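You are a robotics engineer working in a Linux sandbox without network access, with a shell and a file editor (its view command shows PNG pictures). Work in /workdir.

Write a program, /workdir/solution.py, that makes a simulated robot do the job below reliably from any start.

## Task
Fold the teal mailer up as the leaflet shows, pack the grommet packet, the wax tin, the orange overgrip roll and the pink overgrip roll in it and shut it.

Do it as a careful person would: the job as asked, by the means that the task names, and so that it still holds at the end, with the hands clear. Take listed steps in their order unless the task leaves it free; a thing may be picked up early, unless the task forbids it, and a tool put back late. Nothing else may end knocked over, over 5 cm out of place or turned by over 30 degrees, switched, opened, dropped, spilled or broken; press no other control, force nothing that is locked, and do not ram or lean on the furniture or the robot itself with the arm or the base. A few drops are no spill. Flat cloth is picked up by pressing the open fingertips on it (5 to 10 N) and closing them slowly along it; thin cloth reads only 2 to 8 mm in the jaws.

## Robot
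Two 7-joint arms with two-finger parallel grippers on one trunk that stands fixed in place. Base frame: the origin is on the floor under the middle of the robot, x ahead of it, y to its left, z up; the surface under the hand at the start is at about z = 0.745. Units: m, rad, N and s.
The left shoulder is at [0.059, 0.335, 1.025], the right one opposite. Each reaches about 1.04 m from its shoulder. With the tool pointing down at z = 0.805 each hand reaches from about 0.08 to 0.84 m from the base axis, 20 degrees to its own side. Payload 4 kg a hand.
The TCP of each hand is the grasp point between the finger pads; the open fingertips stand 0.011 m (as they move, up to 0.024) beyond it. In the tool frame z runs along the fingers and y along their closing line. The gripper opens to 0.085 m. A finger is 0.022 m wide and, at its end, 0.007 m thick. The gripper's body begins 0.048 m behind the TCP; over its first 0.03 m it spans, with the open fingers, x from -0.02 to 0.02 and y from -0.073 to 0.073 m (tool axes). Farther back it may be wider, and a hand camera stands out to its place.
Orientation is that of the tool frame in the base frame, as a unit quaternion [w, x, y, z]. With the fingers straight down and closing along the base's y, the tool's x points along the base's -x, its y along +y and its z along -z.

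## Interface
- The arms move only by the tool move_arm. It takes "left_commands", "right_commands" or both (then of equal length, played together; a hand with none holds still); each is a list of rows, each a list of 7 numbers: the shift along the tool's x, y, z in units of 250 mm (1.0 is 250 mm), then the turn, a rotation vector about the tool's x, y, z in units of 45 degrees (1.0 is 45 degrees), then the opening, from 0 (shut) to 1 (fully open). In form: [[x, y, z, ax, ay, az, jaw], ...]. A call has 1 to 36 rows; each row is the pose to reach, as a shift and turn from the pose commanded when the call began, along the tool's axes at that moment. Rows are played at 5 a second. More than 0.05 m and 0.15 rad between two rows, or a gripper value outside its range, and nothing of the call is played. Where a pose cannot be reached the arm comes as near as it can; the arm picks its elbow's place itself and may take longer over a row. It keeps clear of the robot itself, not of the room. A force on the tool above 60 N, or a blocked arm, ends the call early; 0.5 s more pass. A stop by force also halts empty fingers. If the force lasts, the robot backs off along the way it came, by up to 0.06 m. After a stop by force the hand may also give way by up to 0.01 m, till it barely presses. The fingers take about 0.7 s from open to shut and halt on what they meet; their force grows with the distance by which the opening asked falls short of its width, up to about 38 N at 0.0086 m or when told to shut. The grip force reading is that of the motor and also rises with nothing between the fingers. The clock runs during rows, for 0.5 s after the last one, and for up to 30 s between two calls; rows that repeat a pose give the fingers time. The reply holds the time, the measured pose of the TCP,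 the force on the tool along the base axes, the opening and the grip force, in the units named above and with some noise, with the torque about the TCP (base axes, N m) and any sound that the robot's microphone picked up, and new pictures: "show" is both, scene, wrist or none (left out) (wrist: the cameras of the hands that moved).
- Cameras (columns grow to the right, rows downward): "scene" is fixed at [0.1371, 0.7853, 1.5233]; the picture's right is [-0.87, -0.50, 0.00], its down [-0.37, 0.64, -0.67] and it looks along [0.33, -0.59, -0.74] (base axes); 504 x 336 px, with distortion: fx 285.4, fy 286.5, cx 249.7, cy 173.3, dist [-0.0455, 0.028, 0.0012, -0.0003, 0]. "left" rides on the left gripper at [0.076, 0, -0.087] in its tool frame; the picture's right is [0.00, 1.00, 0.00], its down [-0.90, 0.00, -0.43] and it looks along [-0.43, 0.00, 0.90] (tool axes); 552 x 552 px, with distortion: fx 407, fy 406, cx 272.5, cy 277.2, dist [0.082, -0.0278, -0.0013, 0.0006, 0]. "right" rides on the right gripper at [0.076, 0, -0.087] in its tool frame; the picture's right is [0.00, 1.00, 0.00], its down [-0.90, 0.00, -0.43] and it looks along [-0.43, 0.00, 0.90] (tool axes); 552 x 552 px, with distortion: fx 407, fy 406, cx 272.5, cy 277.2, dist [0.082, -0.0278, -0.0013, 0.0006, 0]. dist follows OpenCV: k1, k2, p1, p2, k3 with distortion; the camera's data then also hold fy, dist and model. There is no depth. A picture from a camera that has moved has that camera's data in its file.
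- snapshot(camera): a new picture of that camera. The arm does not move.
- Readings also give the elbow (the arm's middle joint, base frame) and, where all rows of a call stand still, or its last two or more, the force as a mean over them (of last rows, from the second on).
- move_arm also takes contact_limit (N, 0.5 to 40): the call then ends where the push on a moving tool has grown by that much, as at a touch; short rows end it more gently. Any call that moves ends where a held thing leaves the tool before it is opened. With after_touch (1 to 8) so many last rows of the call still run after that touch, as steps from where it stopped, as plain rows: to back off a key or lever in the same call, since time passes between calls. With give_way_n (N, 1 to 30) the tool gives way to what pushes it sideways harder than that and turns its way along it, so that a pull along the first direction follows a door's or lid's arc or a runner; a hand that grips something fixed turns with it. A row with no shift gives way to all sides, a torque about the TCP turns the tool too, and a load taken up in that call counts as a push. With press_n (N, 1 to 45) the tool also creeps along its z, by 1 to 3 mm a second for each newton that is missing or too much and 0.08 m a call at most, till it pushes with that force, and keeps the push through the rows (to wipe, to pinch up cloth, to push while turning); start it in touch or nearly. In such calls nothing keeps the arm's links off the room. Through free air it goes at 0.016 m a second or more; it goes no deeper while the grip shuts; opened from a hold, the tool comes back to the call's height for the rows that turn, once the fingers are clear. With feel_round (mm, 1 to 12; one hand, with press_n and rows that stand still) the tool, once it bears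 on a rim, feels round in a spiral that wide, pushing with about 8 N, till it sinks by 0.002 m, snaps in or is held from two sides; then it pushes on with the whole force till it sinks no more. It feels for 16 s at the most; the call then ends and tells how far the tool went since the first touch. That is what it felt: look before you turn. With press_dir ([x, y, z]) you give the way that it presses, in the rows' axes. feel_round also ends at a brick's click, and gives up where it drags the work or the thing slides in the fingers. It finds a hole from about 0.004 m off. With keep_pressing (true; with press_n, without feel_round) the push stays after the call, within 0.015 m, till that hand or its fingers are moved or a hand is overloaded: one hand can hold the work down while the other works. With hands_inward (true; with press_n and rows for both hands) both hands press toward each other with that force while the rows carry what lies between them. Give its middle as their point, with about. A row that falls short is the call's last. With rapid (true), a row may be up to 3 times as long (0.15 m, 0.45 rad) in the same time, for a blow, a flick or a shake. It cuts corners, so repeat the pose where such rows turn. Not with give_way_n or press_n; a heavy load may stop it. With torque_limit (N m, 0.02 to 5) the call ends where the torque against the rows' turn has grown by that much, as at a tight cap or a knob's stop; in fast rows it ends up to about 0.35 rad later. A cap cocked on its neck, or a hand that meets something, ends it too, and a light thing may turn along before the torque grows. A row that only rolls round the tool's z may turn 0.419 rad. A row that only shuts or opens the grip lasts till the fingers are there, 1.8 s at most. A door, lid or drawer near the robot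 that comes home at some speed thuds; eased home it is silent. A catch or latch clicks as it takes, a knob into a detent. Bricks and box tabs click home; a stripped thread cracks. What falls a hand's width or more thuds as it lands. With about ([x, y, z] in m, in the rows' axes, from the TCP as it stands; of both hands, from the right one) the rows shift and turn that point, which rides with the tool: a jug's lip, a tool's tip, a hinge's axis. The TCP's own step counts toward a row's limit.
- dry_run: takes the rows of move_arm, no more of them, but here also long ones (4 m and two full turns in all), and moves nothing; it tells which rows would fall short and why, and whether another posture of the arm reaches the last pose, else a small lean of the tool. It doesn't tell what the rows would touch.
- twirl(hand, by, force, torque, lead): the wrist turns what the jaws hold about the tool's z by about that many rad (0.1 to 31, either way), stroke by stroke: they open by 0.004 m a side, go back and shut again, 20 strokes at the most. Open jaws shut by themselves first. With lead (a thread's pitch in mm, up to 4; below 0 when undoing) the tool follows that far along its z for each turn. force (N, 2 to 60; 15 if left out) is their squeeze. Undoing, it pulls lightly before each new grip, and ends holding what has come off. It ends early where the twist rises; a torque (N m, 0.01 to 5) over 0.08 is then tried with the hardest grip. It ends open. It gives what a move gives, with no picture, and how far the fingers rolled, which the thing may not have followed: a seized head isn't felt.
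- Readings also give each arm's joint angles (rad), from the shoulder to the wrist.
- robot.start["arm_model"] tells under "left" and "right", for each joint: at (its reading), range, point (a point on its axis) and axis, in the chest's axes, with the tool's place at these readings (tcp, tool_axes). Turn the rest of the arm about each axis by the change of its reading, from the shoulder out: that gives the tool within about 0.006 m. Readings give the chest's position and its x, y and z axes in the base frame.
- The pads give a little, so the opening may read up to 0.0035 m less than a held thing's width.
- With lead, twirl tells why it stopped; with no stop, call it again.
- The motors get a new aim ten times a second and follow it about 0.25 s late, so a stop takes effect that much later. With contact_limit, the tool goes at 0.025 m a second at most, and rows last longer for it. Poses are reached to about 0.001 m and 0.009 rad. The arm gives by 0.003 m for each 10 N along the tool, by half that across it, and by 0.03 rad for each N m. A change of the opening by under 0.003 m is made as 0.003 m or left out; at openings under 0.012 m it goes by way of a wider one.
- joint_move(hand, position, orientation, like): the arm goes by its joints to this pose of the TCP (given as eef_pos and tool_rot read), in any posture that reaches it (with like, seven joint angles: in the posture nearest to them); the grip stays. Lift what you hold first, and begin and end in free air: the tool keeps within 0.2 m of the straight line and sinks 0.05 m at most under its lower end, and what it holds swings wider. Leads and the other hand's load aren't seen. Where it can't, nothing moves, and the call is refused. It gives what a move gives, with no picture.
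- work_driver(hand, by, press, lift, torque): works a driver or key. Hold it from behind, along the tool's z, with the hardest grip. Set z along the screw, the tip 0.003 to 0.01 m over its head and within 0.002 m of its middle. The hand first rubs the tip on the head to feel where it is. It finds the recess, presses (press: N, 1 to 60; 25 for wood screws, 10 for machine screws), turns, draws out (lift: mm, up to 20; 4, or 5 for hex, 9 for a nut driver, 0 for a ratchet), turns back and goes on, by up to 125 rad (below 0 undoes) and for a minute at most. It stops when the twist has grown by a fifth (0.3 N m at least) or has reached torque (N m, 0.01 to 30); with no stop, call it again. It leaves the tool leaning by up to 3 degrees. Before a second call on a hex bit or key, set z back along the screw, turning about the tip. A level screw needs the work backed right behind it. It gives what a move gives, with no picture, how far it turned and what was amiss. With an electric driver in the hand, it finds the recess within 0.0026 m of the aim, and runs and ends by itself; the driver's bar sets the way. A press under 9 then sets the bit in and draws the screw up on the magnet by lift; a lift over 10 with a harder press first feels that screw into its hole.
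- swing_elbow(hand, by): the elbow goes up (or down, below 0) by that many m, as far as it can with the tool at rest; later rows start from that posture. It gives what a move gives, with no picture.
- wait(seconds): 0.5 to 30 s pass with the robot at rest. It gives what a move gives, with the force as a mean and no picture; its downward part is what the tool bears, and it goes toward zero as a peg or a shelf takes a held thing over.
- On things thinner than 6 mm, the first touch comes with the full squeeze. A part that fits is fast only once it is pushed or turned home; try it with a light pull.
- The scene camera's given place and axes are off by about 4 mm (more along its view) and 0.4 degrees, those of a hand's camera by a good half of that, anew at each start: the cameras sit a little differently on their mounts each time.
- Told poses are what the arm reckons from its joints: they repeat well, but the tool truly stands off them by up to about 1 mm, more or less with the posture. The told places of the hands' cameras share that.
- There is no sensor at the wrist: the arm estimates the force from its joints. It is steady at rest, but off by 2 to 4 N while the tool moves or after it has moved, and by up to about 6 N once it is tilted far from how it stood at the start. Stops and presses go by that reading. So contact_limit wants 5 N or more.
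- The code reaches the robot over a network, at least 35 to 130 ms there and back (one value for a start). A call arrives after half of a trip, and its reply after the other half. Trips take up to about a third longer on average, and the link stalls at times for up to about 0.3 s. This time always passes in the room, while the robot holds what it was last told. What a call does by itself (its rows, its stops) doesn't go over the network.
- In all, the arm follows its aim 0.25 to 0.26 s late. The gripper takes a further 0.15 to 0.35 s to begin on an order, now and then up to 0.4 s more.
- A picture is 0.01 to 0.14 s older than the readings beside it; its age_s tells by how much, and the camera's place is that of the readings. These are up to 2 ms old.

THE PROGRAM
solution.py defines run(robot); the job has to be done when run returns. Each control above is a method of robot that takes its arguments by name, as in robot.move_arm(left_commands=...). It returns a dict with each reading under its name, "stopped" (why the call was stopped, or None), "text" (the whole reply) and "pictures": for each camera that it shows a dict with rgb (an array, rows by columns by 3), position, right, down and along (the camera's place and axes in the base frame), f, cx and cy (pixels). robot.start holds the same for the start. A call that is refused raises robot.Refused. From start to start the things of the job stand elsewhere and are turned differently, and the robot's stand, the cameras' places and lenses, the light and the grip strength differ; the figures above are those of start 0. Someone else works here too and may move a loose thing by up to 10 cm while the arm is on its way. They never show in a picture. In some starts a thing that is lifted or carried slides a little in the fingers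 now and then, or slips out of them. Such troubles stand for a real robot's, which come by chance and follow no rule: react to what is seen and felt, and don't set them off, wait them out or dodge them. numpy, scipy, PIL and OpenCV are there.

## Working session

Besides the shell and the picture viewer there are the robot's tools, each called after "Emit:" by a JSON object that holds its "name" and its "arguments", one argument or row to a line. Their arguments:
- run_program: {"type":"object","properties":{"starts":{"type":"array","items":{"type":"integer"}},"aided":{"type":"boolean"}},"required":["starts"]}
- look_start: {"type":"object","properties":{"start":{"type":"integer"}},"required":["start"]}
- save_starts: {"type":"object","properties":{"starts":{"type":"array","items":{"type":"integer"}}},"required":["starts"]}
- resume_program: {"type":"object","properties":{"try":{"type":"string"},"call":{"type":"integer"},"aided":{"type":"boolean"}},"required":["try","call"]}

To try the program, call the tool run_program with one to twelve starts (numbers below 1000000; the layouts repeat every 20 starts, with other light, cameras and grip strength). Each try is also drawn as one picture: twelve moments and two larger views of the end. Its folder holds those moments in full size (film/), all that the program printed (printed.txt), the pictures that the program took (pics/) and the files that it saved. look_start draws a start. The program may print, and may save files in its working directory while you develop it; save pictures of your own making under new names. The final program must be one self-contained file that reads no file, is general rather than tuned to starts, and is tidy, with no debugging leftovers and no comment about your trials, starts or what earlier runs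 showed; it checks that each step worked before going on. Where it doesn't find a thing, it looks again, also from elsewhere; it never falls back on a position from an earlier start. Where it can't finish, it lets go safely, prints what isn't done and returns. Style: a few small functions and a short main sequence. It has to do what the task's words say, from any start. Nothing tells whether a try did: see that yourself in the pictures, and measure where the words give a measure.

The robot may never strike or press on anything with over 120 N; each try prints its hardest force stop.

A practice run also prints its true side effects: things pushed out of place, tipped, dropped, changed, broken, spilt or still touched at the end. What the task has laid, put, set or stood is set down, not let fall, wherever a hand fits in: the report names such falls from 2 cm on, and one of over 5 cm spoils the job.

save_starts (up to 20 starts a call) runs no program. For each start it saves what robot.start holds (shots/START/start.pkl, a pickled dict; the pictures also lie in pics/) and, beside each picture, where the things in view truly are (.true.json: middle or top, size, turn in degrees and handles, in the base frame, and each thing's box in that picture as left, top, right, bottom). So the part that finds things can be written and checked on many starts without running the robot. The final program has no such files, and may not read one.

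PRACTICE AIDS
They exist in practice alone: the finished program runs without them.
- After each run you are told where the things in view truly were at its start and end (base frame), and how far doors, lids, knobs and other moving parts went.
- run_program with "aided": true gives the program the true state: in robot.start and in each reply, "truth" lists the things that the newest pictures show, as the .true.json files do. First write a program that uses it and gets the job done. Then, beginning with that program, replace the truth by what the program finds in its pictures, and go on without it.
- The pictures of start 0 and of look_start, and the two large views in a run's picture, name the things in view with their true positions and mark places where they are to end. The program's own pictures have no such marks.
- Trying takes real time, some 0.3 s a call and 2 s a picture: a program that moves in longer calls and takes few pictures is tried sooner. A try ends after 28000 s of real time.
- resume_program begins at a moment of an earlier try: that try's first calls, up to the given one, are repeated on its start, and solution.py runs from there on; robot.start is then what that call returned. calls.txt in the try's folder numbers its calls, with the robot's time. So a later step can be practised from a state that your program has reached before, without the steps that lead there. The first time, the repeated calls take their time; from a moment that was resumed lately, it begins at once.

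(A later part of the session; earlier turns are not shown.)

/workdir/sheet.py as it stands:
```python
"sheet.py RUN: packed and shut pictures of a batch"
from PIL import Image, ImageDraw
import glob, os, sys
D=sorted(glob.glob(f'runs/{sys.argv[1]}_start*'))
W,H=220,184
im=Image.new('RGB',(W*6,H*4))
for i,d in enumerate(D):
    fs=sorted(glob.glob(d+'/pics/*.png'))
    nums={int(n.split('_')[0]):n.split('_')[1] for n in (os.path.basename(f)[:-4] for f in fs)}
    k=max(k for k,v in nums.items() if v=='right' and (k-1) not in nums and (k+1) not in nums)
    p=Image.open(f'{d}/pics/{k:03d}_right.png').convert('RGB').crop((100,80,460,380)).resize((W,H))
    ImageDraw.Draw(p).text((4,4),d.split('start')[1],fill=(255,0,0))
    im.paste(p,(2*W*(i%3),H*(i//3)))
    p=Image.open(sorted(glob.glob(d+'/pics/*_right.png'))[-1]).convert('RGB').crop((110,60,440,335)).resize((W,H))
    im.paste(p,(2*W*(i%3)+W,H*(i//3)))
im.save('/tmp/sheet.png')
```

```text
truly, parts that move: teal mailer right outer wall turns from 90 (shut) to 0 (open) degrees: 0 at the start, 0 to 90.5 on the way, 89.6 at the end; teal mailer right back ear turns from 90 (shut) to 0 (open) degrees: 0 at the start, -1.3 to 152.6 on the way, 89.6 at the end; teal mailer right wall top turns from 90 (shut) to 0 (open) degrees: 0 at the start, 0 to 98.8 on the way, 92.6 at the end; teal mailer back wall turns from 90 (shut) to 0 (open) degrees: -0 at the start, -0 to 93.2 on the way, 90.8 at the end; teal mailer right inner wall turns from 90 (shut) to 0 (open) degrees: 0 at the start, 0 to 102.7 on the way, 86.8 at the end; teal mailer right front ear turns from 90 (shut) to 0 (open) degrees: -0 at the start, -0.9 to 154.3 on the way, 89.6 at the end; teal mailer front wall turns from 90 (shut) to 0 (open) degrees: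 0 at the start, 0 to 89.9 on the way, 89.5 at the end; teal mailer right lid wing turns from 90 (shut) to 0 (open) degrees: 0 at the start, -0.3 to 90.8 on the way, 89 at the end
The mailer is folded, packed and shut.

start 4234: the program ran to its end; ended at 792 s after 465 calls; force stops 0; side effects: none; picture: runs/086_start4234/film.png
truly, at the start (base frame, m): teal mailer middle [0.359, 0.202, 0.746], turned -91.0 degrees; grommet packet middle [0.38, -0.124, 0.765], turned -99.0 degrees; teal mailer inside top [0.363, 0.202, 0.748], turned -91.0 degrees; wax tin middle [0.361, -0.206, 0.764], turned -103.0 degrees; orange overgrip roll middle [0.282, -0.101, 0.767], turned -103.0 degrees; pink overgrip roll middle [0.263, -0.183, 0.767], turned -83.0 degrees; teal mailer lid middle [0.553, 0.197, 0.746], turned to 0.0 degrees (shut 90.0, open 0.0); teal mailer back wall middle [0.457, 0.199, 0.746], turned to -0.0 degrees (shut 90.0, open 0.0); teal mailer right lid wing middle [0.552, 0.081, 0.746], turned to 0.0 degrees (shut 90.0, open 0.0); teal mailer left lid wing middle [0.558, 0.312, 0.746], turned to 0.0 degrees (shut 90.0, open 0.0); teal mailer right back ear middle [0.452, 0.07, 0.746], turned to 0.0 degrees (shut 90.0, open 0.0); teal mailer tuck flap middle [0.646, 0.194, 0.746], turned to -0.0 degrees (shut 90.0, open 0.0); teal mailer left back ear middle [0.459, 0.329, 0.746], turned to 0.0 degrees (shut 90.0, open 0.0); order board middle [0.324, -0.154, 0.749], turned -103.0 degrees; teal mailer right outer wall middle [0.355, 0.067, 0.746], turned to 0.0 degrees (shut 90.0, open 0.0); teal mailer left outer wall middle [0.362, 0.337, 0.746], turned to 0.0 degrees (shut 90.0, open 0.0)
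truly, at the end (base frame, m): teal mailer middle [0.545, 0.164, 0.746], turned -86.0 degrees; teal mailer right wall top middle [0.553, 0.064, 0.809], turned to 91.5 degrees (shut 90.0, open 0.0); teal mailer left wall top middle [0.537, 0.264, 0.809], turned to 92.0 degrees (shut 90.0, open 0.0); teal mailer right lid wing middle [0.552, 0.072, 0.784], turned to 89.0 degrees (shut 90.0, open 0.0); teal mailer right front ear middle [0.516, 0.061, 0.777], turned to 89.6 degrees (shut 90.0, open 0.0); teal mailer left lid wing middle [0.538, 0.256, 0.784], turned to 89.0 degrees (shut 90.0, open 0.0); teal mailer right outer wall middle [0.553, 0.061, 0.778], turned to 89.6 degrees (shut 90.0, open 0.0); teal mailer left front ear middle [0.501, 0.261, 0.777], turned to 89.6 degrees (shut 90.0, open 0.0); teal mailer right inner wall middle [0.552, 0.068, 0.778], turned to 87.8 degrees (shut 90.0, open 0.0); teal mailer lid middle [0.546, 0.164, 0.808], turned to 90.9 degrees (shut 90.0, open 0.0); teal mailer left outer wall middle [0.537, 0.267, 0.778], turned to 89.6 degrees (shut 90.0, open 0.0); teal mailer left inner wall middle [0.538, 0.26, 0.778], turned to 87.4 degrees (shut 90.0, open 0.0); teal mailer tuck flap middle [0.482, 0.159, 0.778], turned to 88.7 degrees (shut 90.0, open 0.0); teal mailer front wall middle [0.479, 0.159, 0.778], turned to 89.7 degrees (shut 90.0, open 0.0); teal mailer back wall middle [0.611, 0.169, 0.778], turned to 90.5 degrees (shut 90.0, open 0.0); mailer leaflet middle [0.82, 0.171, 0.878], turned -100.0 degrees
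truly, parts that move: teal mailer lid turns from 90 (shut) to 0 (open) degrees: 0 at the start, -1.4 to 90.9 on the way, 90.9 at the end; teal mailer back wall turns from 90 (shut) to 0 (open) degrees: -0 at the start, -0 to 94.3 on the way, 90.5 at the end; teal mailer right lid wing turns from 90 (shut) to 0 (open) degrees: 0 at the start, -0.2 to 90.7 on the way, 89 at the end; teal mailer left lid wing turns from 90 (shut) to 0 (open) degrees: 0 at the start, 0 to 90.7 on the way, 89 at the end; teal mailer right back ear turns from 90 (shut) to 0 (open) degrees: 0 at the start, -1.2 to 154 on the way, 89.6 at the end; teal mailer tuck flap turns from 90 (shut) to 0 (open) degrees: -0 at the start, -0 to 111.1 on the way, 88.7 at the end; teal mailer left back ear turns from 90 (shut) to 0 (open) degrees: 0 at the start, -1.3 to 155.9 on the way, 89.9 at the end; teal mailer right outer wall turns from 90 (shut) to 0 (open) degrees: 0 at the start, -0.1 to 91.1 on the way, 89.6 at the end
Setback in 'pack': stopped in row 14 (right hand): the held thing left the tool; the commanded pose is now the measured one.
The mailer is folded, packed and shut.
```

```bash
cd /workdir && cmp solution.py final_086.py && echo same && python3 sheet.py 086 && ls -la /tmp/sheet.png
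```

```text
same
-rw-r--r-- 1 agent agent 1318532 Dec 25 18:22 /tmp/sheet.png
```

```bash
cd /workdir && cat sheet.py && cat picks.py && ls tries 2>/dev/null | tail -15; ls | head -80
```

```text
"sheet.py RUN: packed and shut pictures of a batch"
from PIL import Image, ImageDraw
import glob, os, sys
D=sorted(glob.glob(f'runs/{sys.argv[1]}_start*'))
W,H=220,184
im=Image.new('RGB',(W*6,H*4))
for i,d in enumerate(D):
    fs=sorted(glob.glob(d+'/pics/*.png'))
    nums={int(n.split('_')[0]):n.split('_')[1] for n in (os.path.basename(f)[:-4] for f in fs)}
    k=max(k for k,v in nums.items() if v=='right' and (k-1) not in nums and (k+1) not in nums)
    p=Image.open(f'{d}/pics/{k:03d}_right.png').convert('RGB').crop((100,80,460,380)).resize((W,H))
    ImageDraw.Draw(p).text((4,4),d.split('start')[1],fill=(255,0,0))
    im.paste(p,(2*W*(i%3),H*(i//3)))
    p=Image.open(sorted(glob.glob(d+'/pics/*_right.png'))[-1]).convert('RGB').crop((110,60,440,335)).resize((W,H))
    im.paste(p,(2*W*(i%3)+W,H*(i//3)))
im.save('/tmp/sheet.png')
"picks.py TRY: right camera pictures of the packing"
from PIL import Image, ImageDraw
import glob, os, sys
d='runs/'+sys.argv[1]
nums={int(n.split('_')[0]):n.split('_')[1] for n in (os.path.basename(f)[:-4] for f in glob.glob(d+'/pics/*.png'))}
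ks=[k for k,v in sorted(nums.items()) if v=='right' and k>280 and (k-1) not in nums][:int(sys.argv[2]) if len(sys.argv)>2 else 99]
W=276; im=Image.new('RGB',(W*5,W*((len(ks)+4)//5)))
for i,k in enumerate(ks):
    p=Image.open(f'{d}/pics/{k:03d}_right.png').convert('RGB').resize((W,W)); ImageDraw.Draw(p).text((4,4),str(k),fill=(255,255,0)); im.paste(p,(W*(i%5),W*(i//5)))
im.save('/tmp/picks.png')
__pycache__
chain.py
chk.py
col.py
dev.py
dev_survey.py
exp.py
exp34.py
exp_front.py
exp_skew.py
fake.py
final_074.py
final_077.py
final_081.py
final_083.py
final_086.py
kin.py
lg
lib.py
log.txt
lq
mk.sh
off.py
old
p1.py
picks.py
pics
res.py
runs
sheet.py
shots
solution.py
src
src_052
src_054
src_058
src_063
src_067
src_072
src_074
src_077
src_081
src_083
src_086
st1000.json
st1000.py
st2180.json
start0
steps.py
summ.py
t1.py
t10.py
t11.py
t12.py
t13.py
t14.py
t2.py
t20.py
t21.py
t22.py
t23.py
t24.py
t25.py
t26.py
t27.py
t28.py
t29.py
t3.py
t4.py
t5.py
t6.py
t7.py
t8.py
t9.py
tab.py
v
vis.py
```

View /tmp/sheet.png

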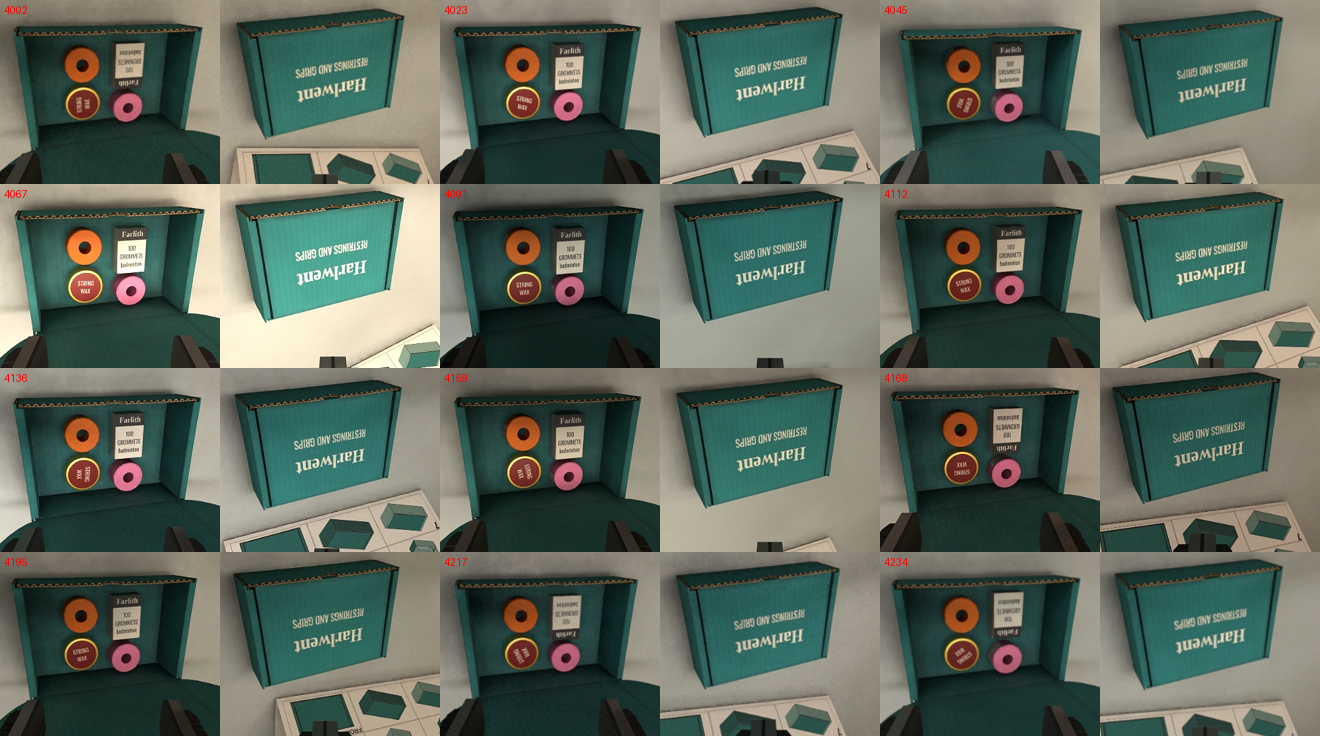

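```bash
cd /workdir && for d in runs/086_start*; do echo "== $d"; cat $d/printed.txt; done; ls runs/086_start4112
```

```text
== runs/086_start4002
The mailer is folded, packed and shut.
== runs/086_start4023
Setback in 'pack': the fingers missed the orange overgrip roll.
The mailer is folded, packed and shut.
== runs/086_start4045
The mailer is folded, packed and shut.
== runs/086_start4067
Setback in 'fold_front': stopped in row 7 (left hand): the force on the tool passed its limit at 60 N (the readings are from after the stop); the commanded pose is now the measured one.
The mailer is folded, packed and shut.
== runs/086_start4091
Setback in 'pack': the fingers missed the wax tin.
The mailer is folded, packed and shut.
== runs/086_start4112
Setback in 'pack': something is in the way at the grommet packet.
The mailer is folded, packed and shut.
== runs/086_start4136
The mailer is folded, packed and shut.
== runs/086_start4159
The mailer is folded, packed and shut.
== runs/086_start4168
The mailer is folded, packed and shut.
== runs/086_start4195
The mailer is folded, packed and shut.
== runs/086_start4217
The mailer is folded, packed and shut.
== runs/086_start4234
Setback in 'pack': stopped in row 14 (right hand): the held thing left the tool; the commanded pose is now the measured one.
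The mailer is folded, packed and shut.
calls.txt
film
film.png
pics
printed.txt
solution.py
```

```bash
cd /workdir && for s in 4112 4234 4023 4091; do python3 picks.py 086_start$s 15; cp /tmp/picks.png /tmp/picks_$s.png; done; ls -la /tmp/picks_*.png
```

```text
-rw-r--r-- 1 agent agent 1121485 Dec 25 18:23 /tmp/picks_4023.png
-rw-r--r-- 1 agent agent 1062463 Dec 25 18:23 /tmp/picks_4091.png
-rw-r--r-- 1 agent agent 1157441 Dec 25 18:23 /tmp/picks_4112.png
-rw-r--r-- 1 agent agent 1338339 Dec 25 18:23 /tmp/picks_4234.png
```

View /tmp/picks_4112.png

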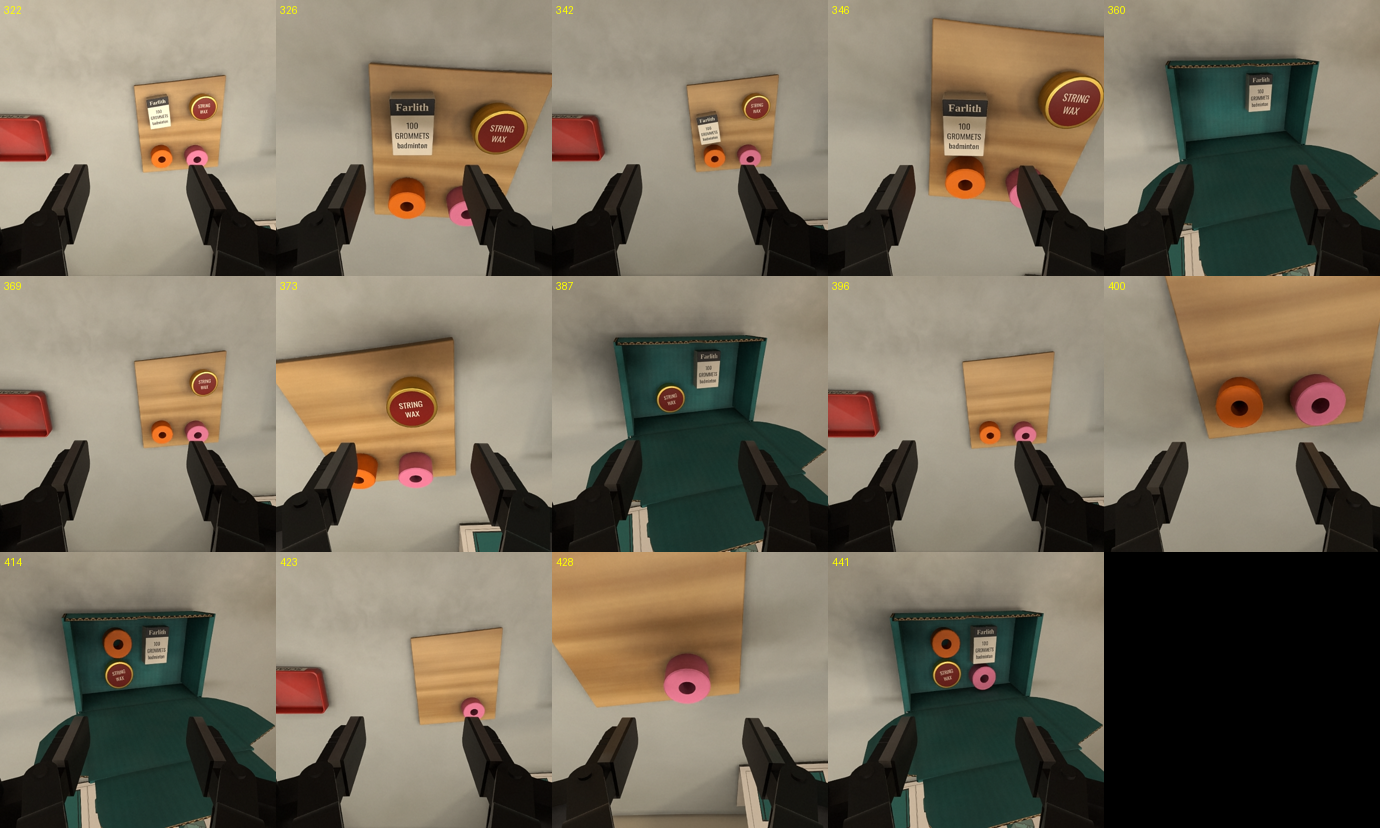

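View /tmp/picks_4234.png

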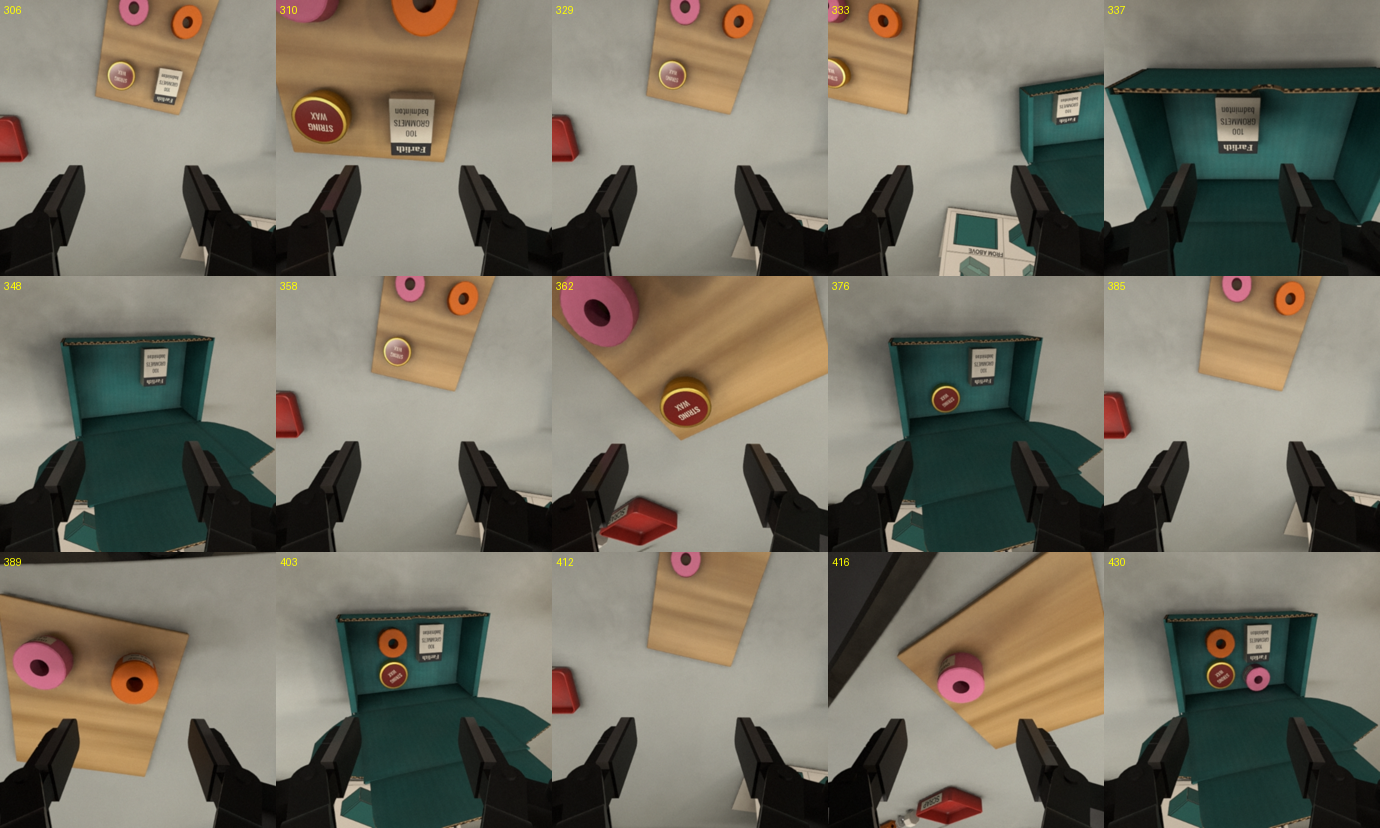

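View /tmp/picks_4023.png

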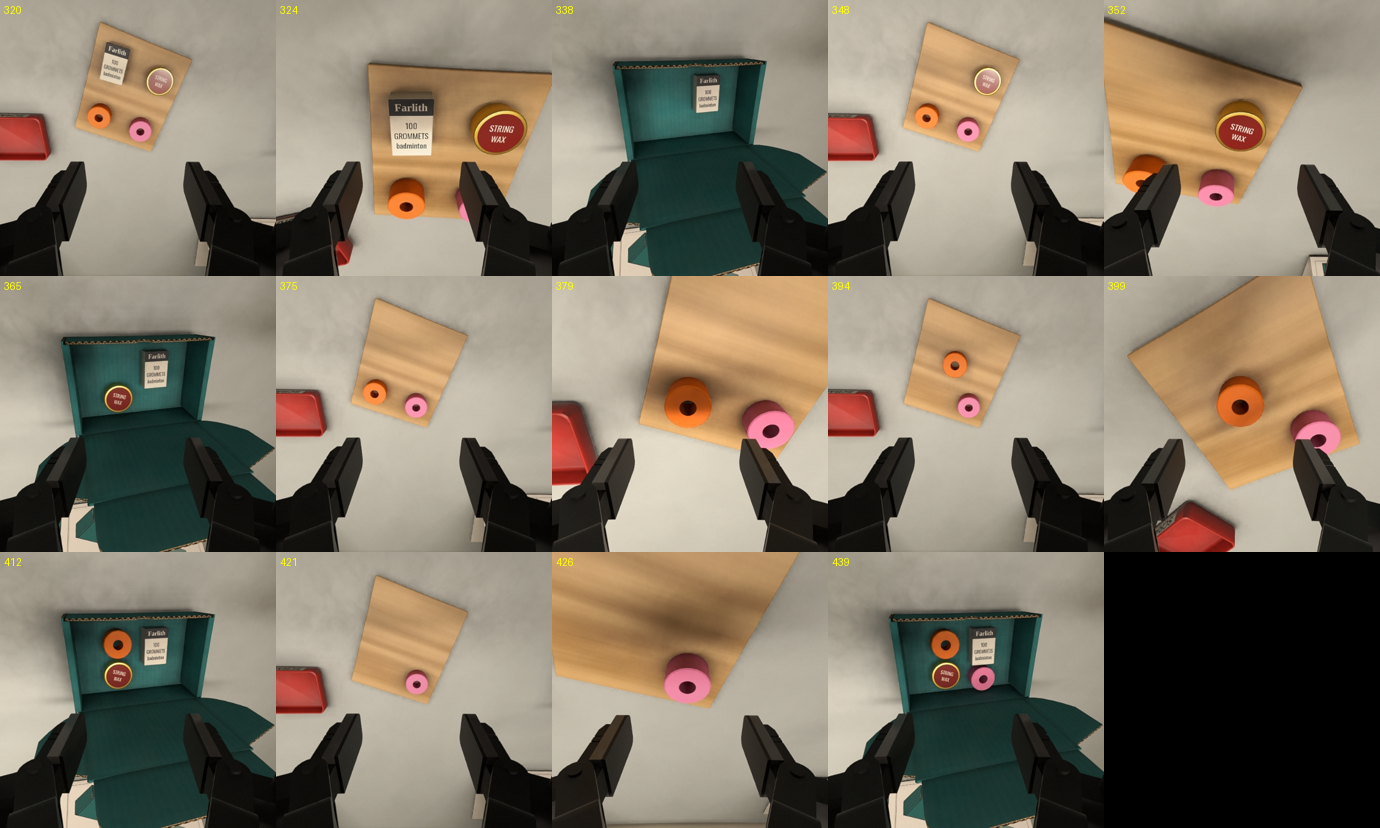

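View /tmp/picks_4091.png

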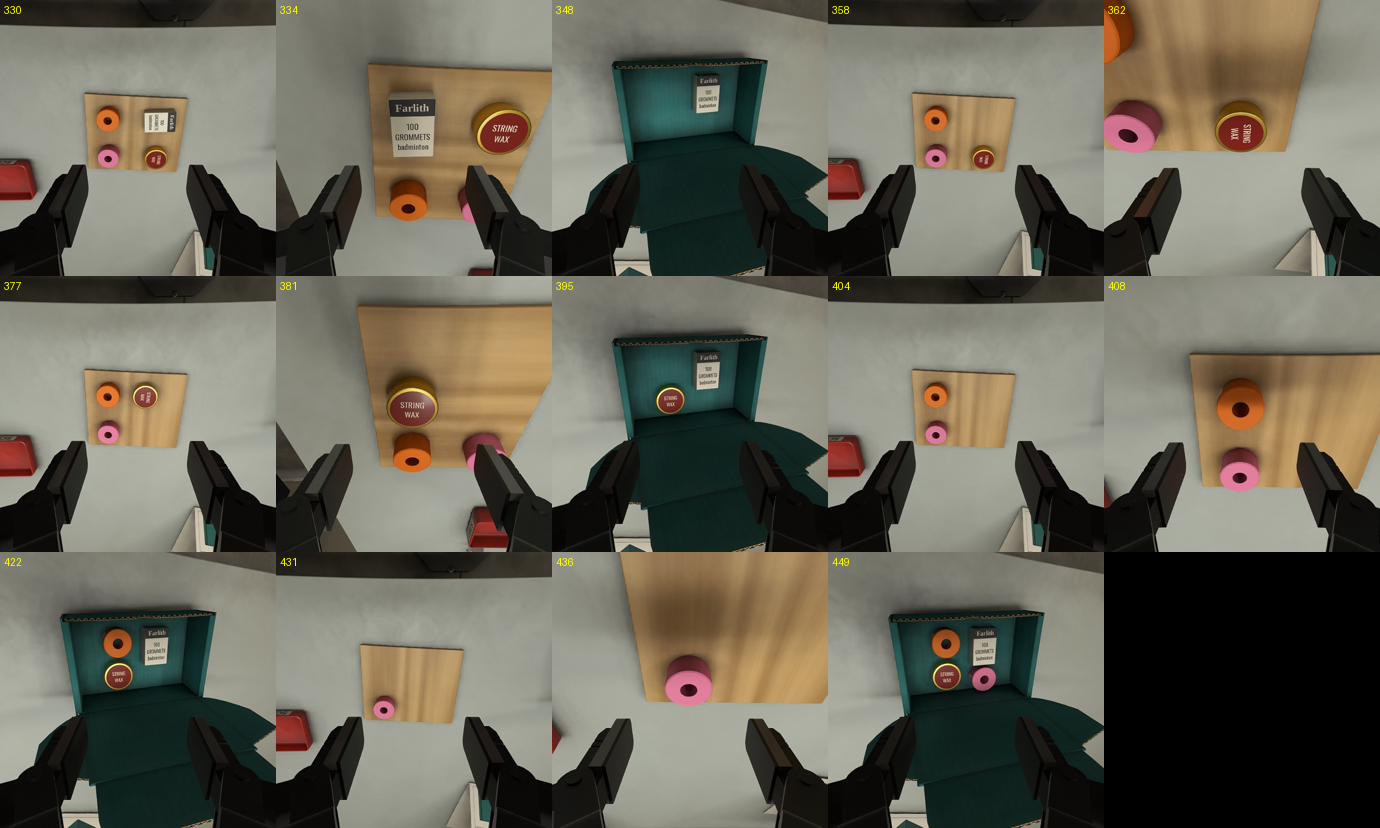

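```bash
cd /workdir && cmp solution.py runs/086_start4234/solution.py && echo "identical to the file that was run"; python3 -m py_compile solution.py && wc -l solution.py; grep -nE "open\(|pickle|json|imread|imwrite|\.save\(|truth|np\.load|os\.|TODO|debug" solution.py; grep -n "^import\|^from" solution.py; tail -60 solution.py
```

```text
identical to the file that was run
1276 solution.py
7:import re
8:from collections import Counter, namedtuple
9:from contextlib import suppress
10:from functools import partial
11:from itertools import product
13:import cv2
14:import numpy as np
15:from scipy.ndimage import map_coordinates
16:from scipy.spatial.transform import Rotation
    if rig.state["front"] < 50:
        return at(rig, FOLDING_PLACE, fold_front)


def ears(rig):
    for side in (RIGHT, LEFT):
        if least_ear(rig, side) < 50:
            return at(rig, FOLDING_PLACE, fold_ears, side)


def side_walls(rig):
    sides = [side for side in SIDE if not (locked(rig.state, side) and side in rig.seated)]
    lying = [side for side in sides if rig.state[SIDE[side] + " outer"] < 30]
    if sides:
        return at(rig, FOLDING_PLACE, *((stand_side, lying[0]) if lying else (roll_side, sides[0])))


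def packing(rig):
    if waiting := [name for name in THINGS if name not in rig.packed]:
        return at(rig, PACKING_PLACE, pack, min(waiting, key=lambda name: rig.attempts[name] // 2))


def shutting(rig):
    lid, tuck = rig.state["lid"], rig.state["tuck"]
    if min(lid, tuck) < 28:
        return at(rig, SHUTTING_PLACE, fold_lid)
    if lid < 52:
        return (tuck_in,)
    if tuck < 75:
        return (reopen_lid,)
    if lid < 88.5:
        return (press_lid,)


def carry_out(rig, stage):
    """Does the steps that the stage asks for till it asks for none, and looks after each what came of it."""
    tries = Counter()
    while step := stage(rig):
        tries[step] += 1
        if tries[step] > 7:
            raise Setback(f"the step '{step[0].__name__}' does not work")
        try:
            step[0](rig, *step[1:])
        except Setback as setback:
            print(f"Setback in '{step[0].__name__}': {setback}.")
            back_off(rig)
        look(rig)


def run(robot):
    rig, stages = Rig(robot), [back_wall, front_wall, ears, side_walls, packing, shutting]
    try:
        survey(rig)
        while stages:
            carry_out(rig, stages[0])
            stages.pop(0)
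        print("The mailer is folded, packed and shut.")
    except (Setback, robot.Refused) as setback:
        back_off(rig)
        print(f"Not done: {', '.join(stage.__name__.replace('_', ' ') for stage in stages)} ({setback}).")
```

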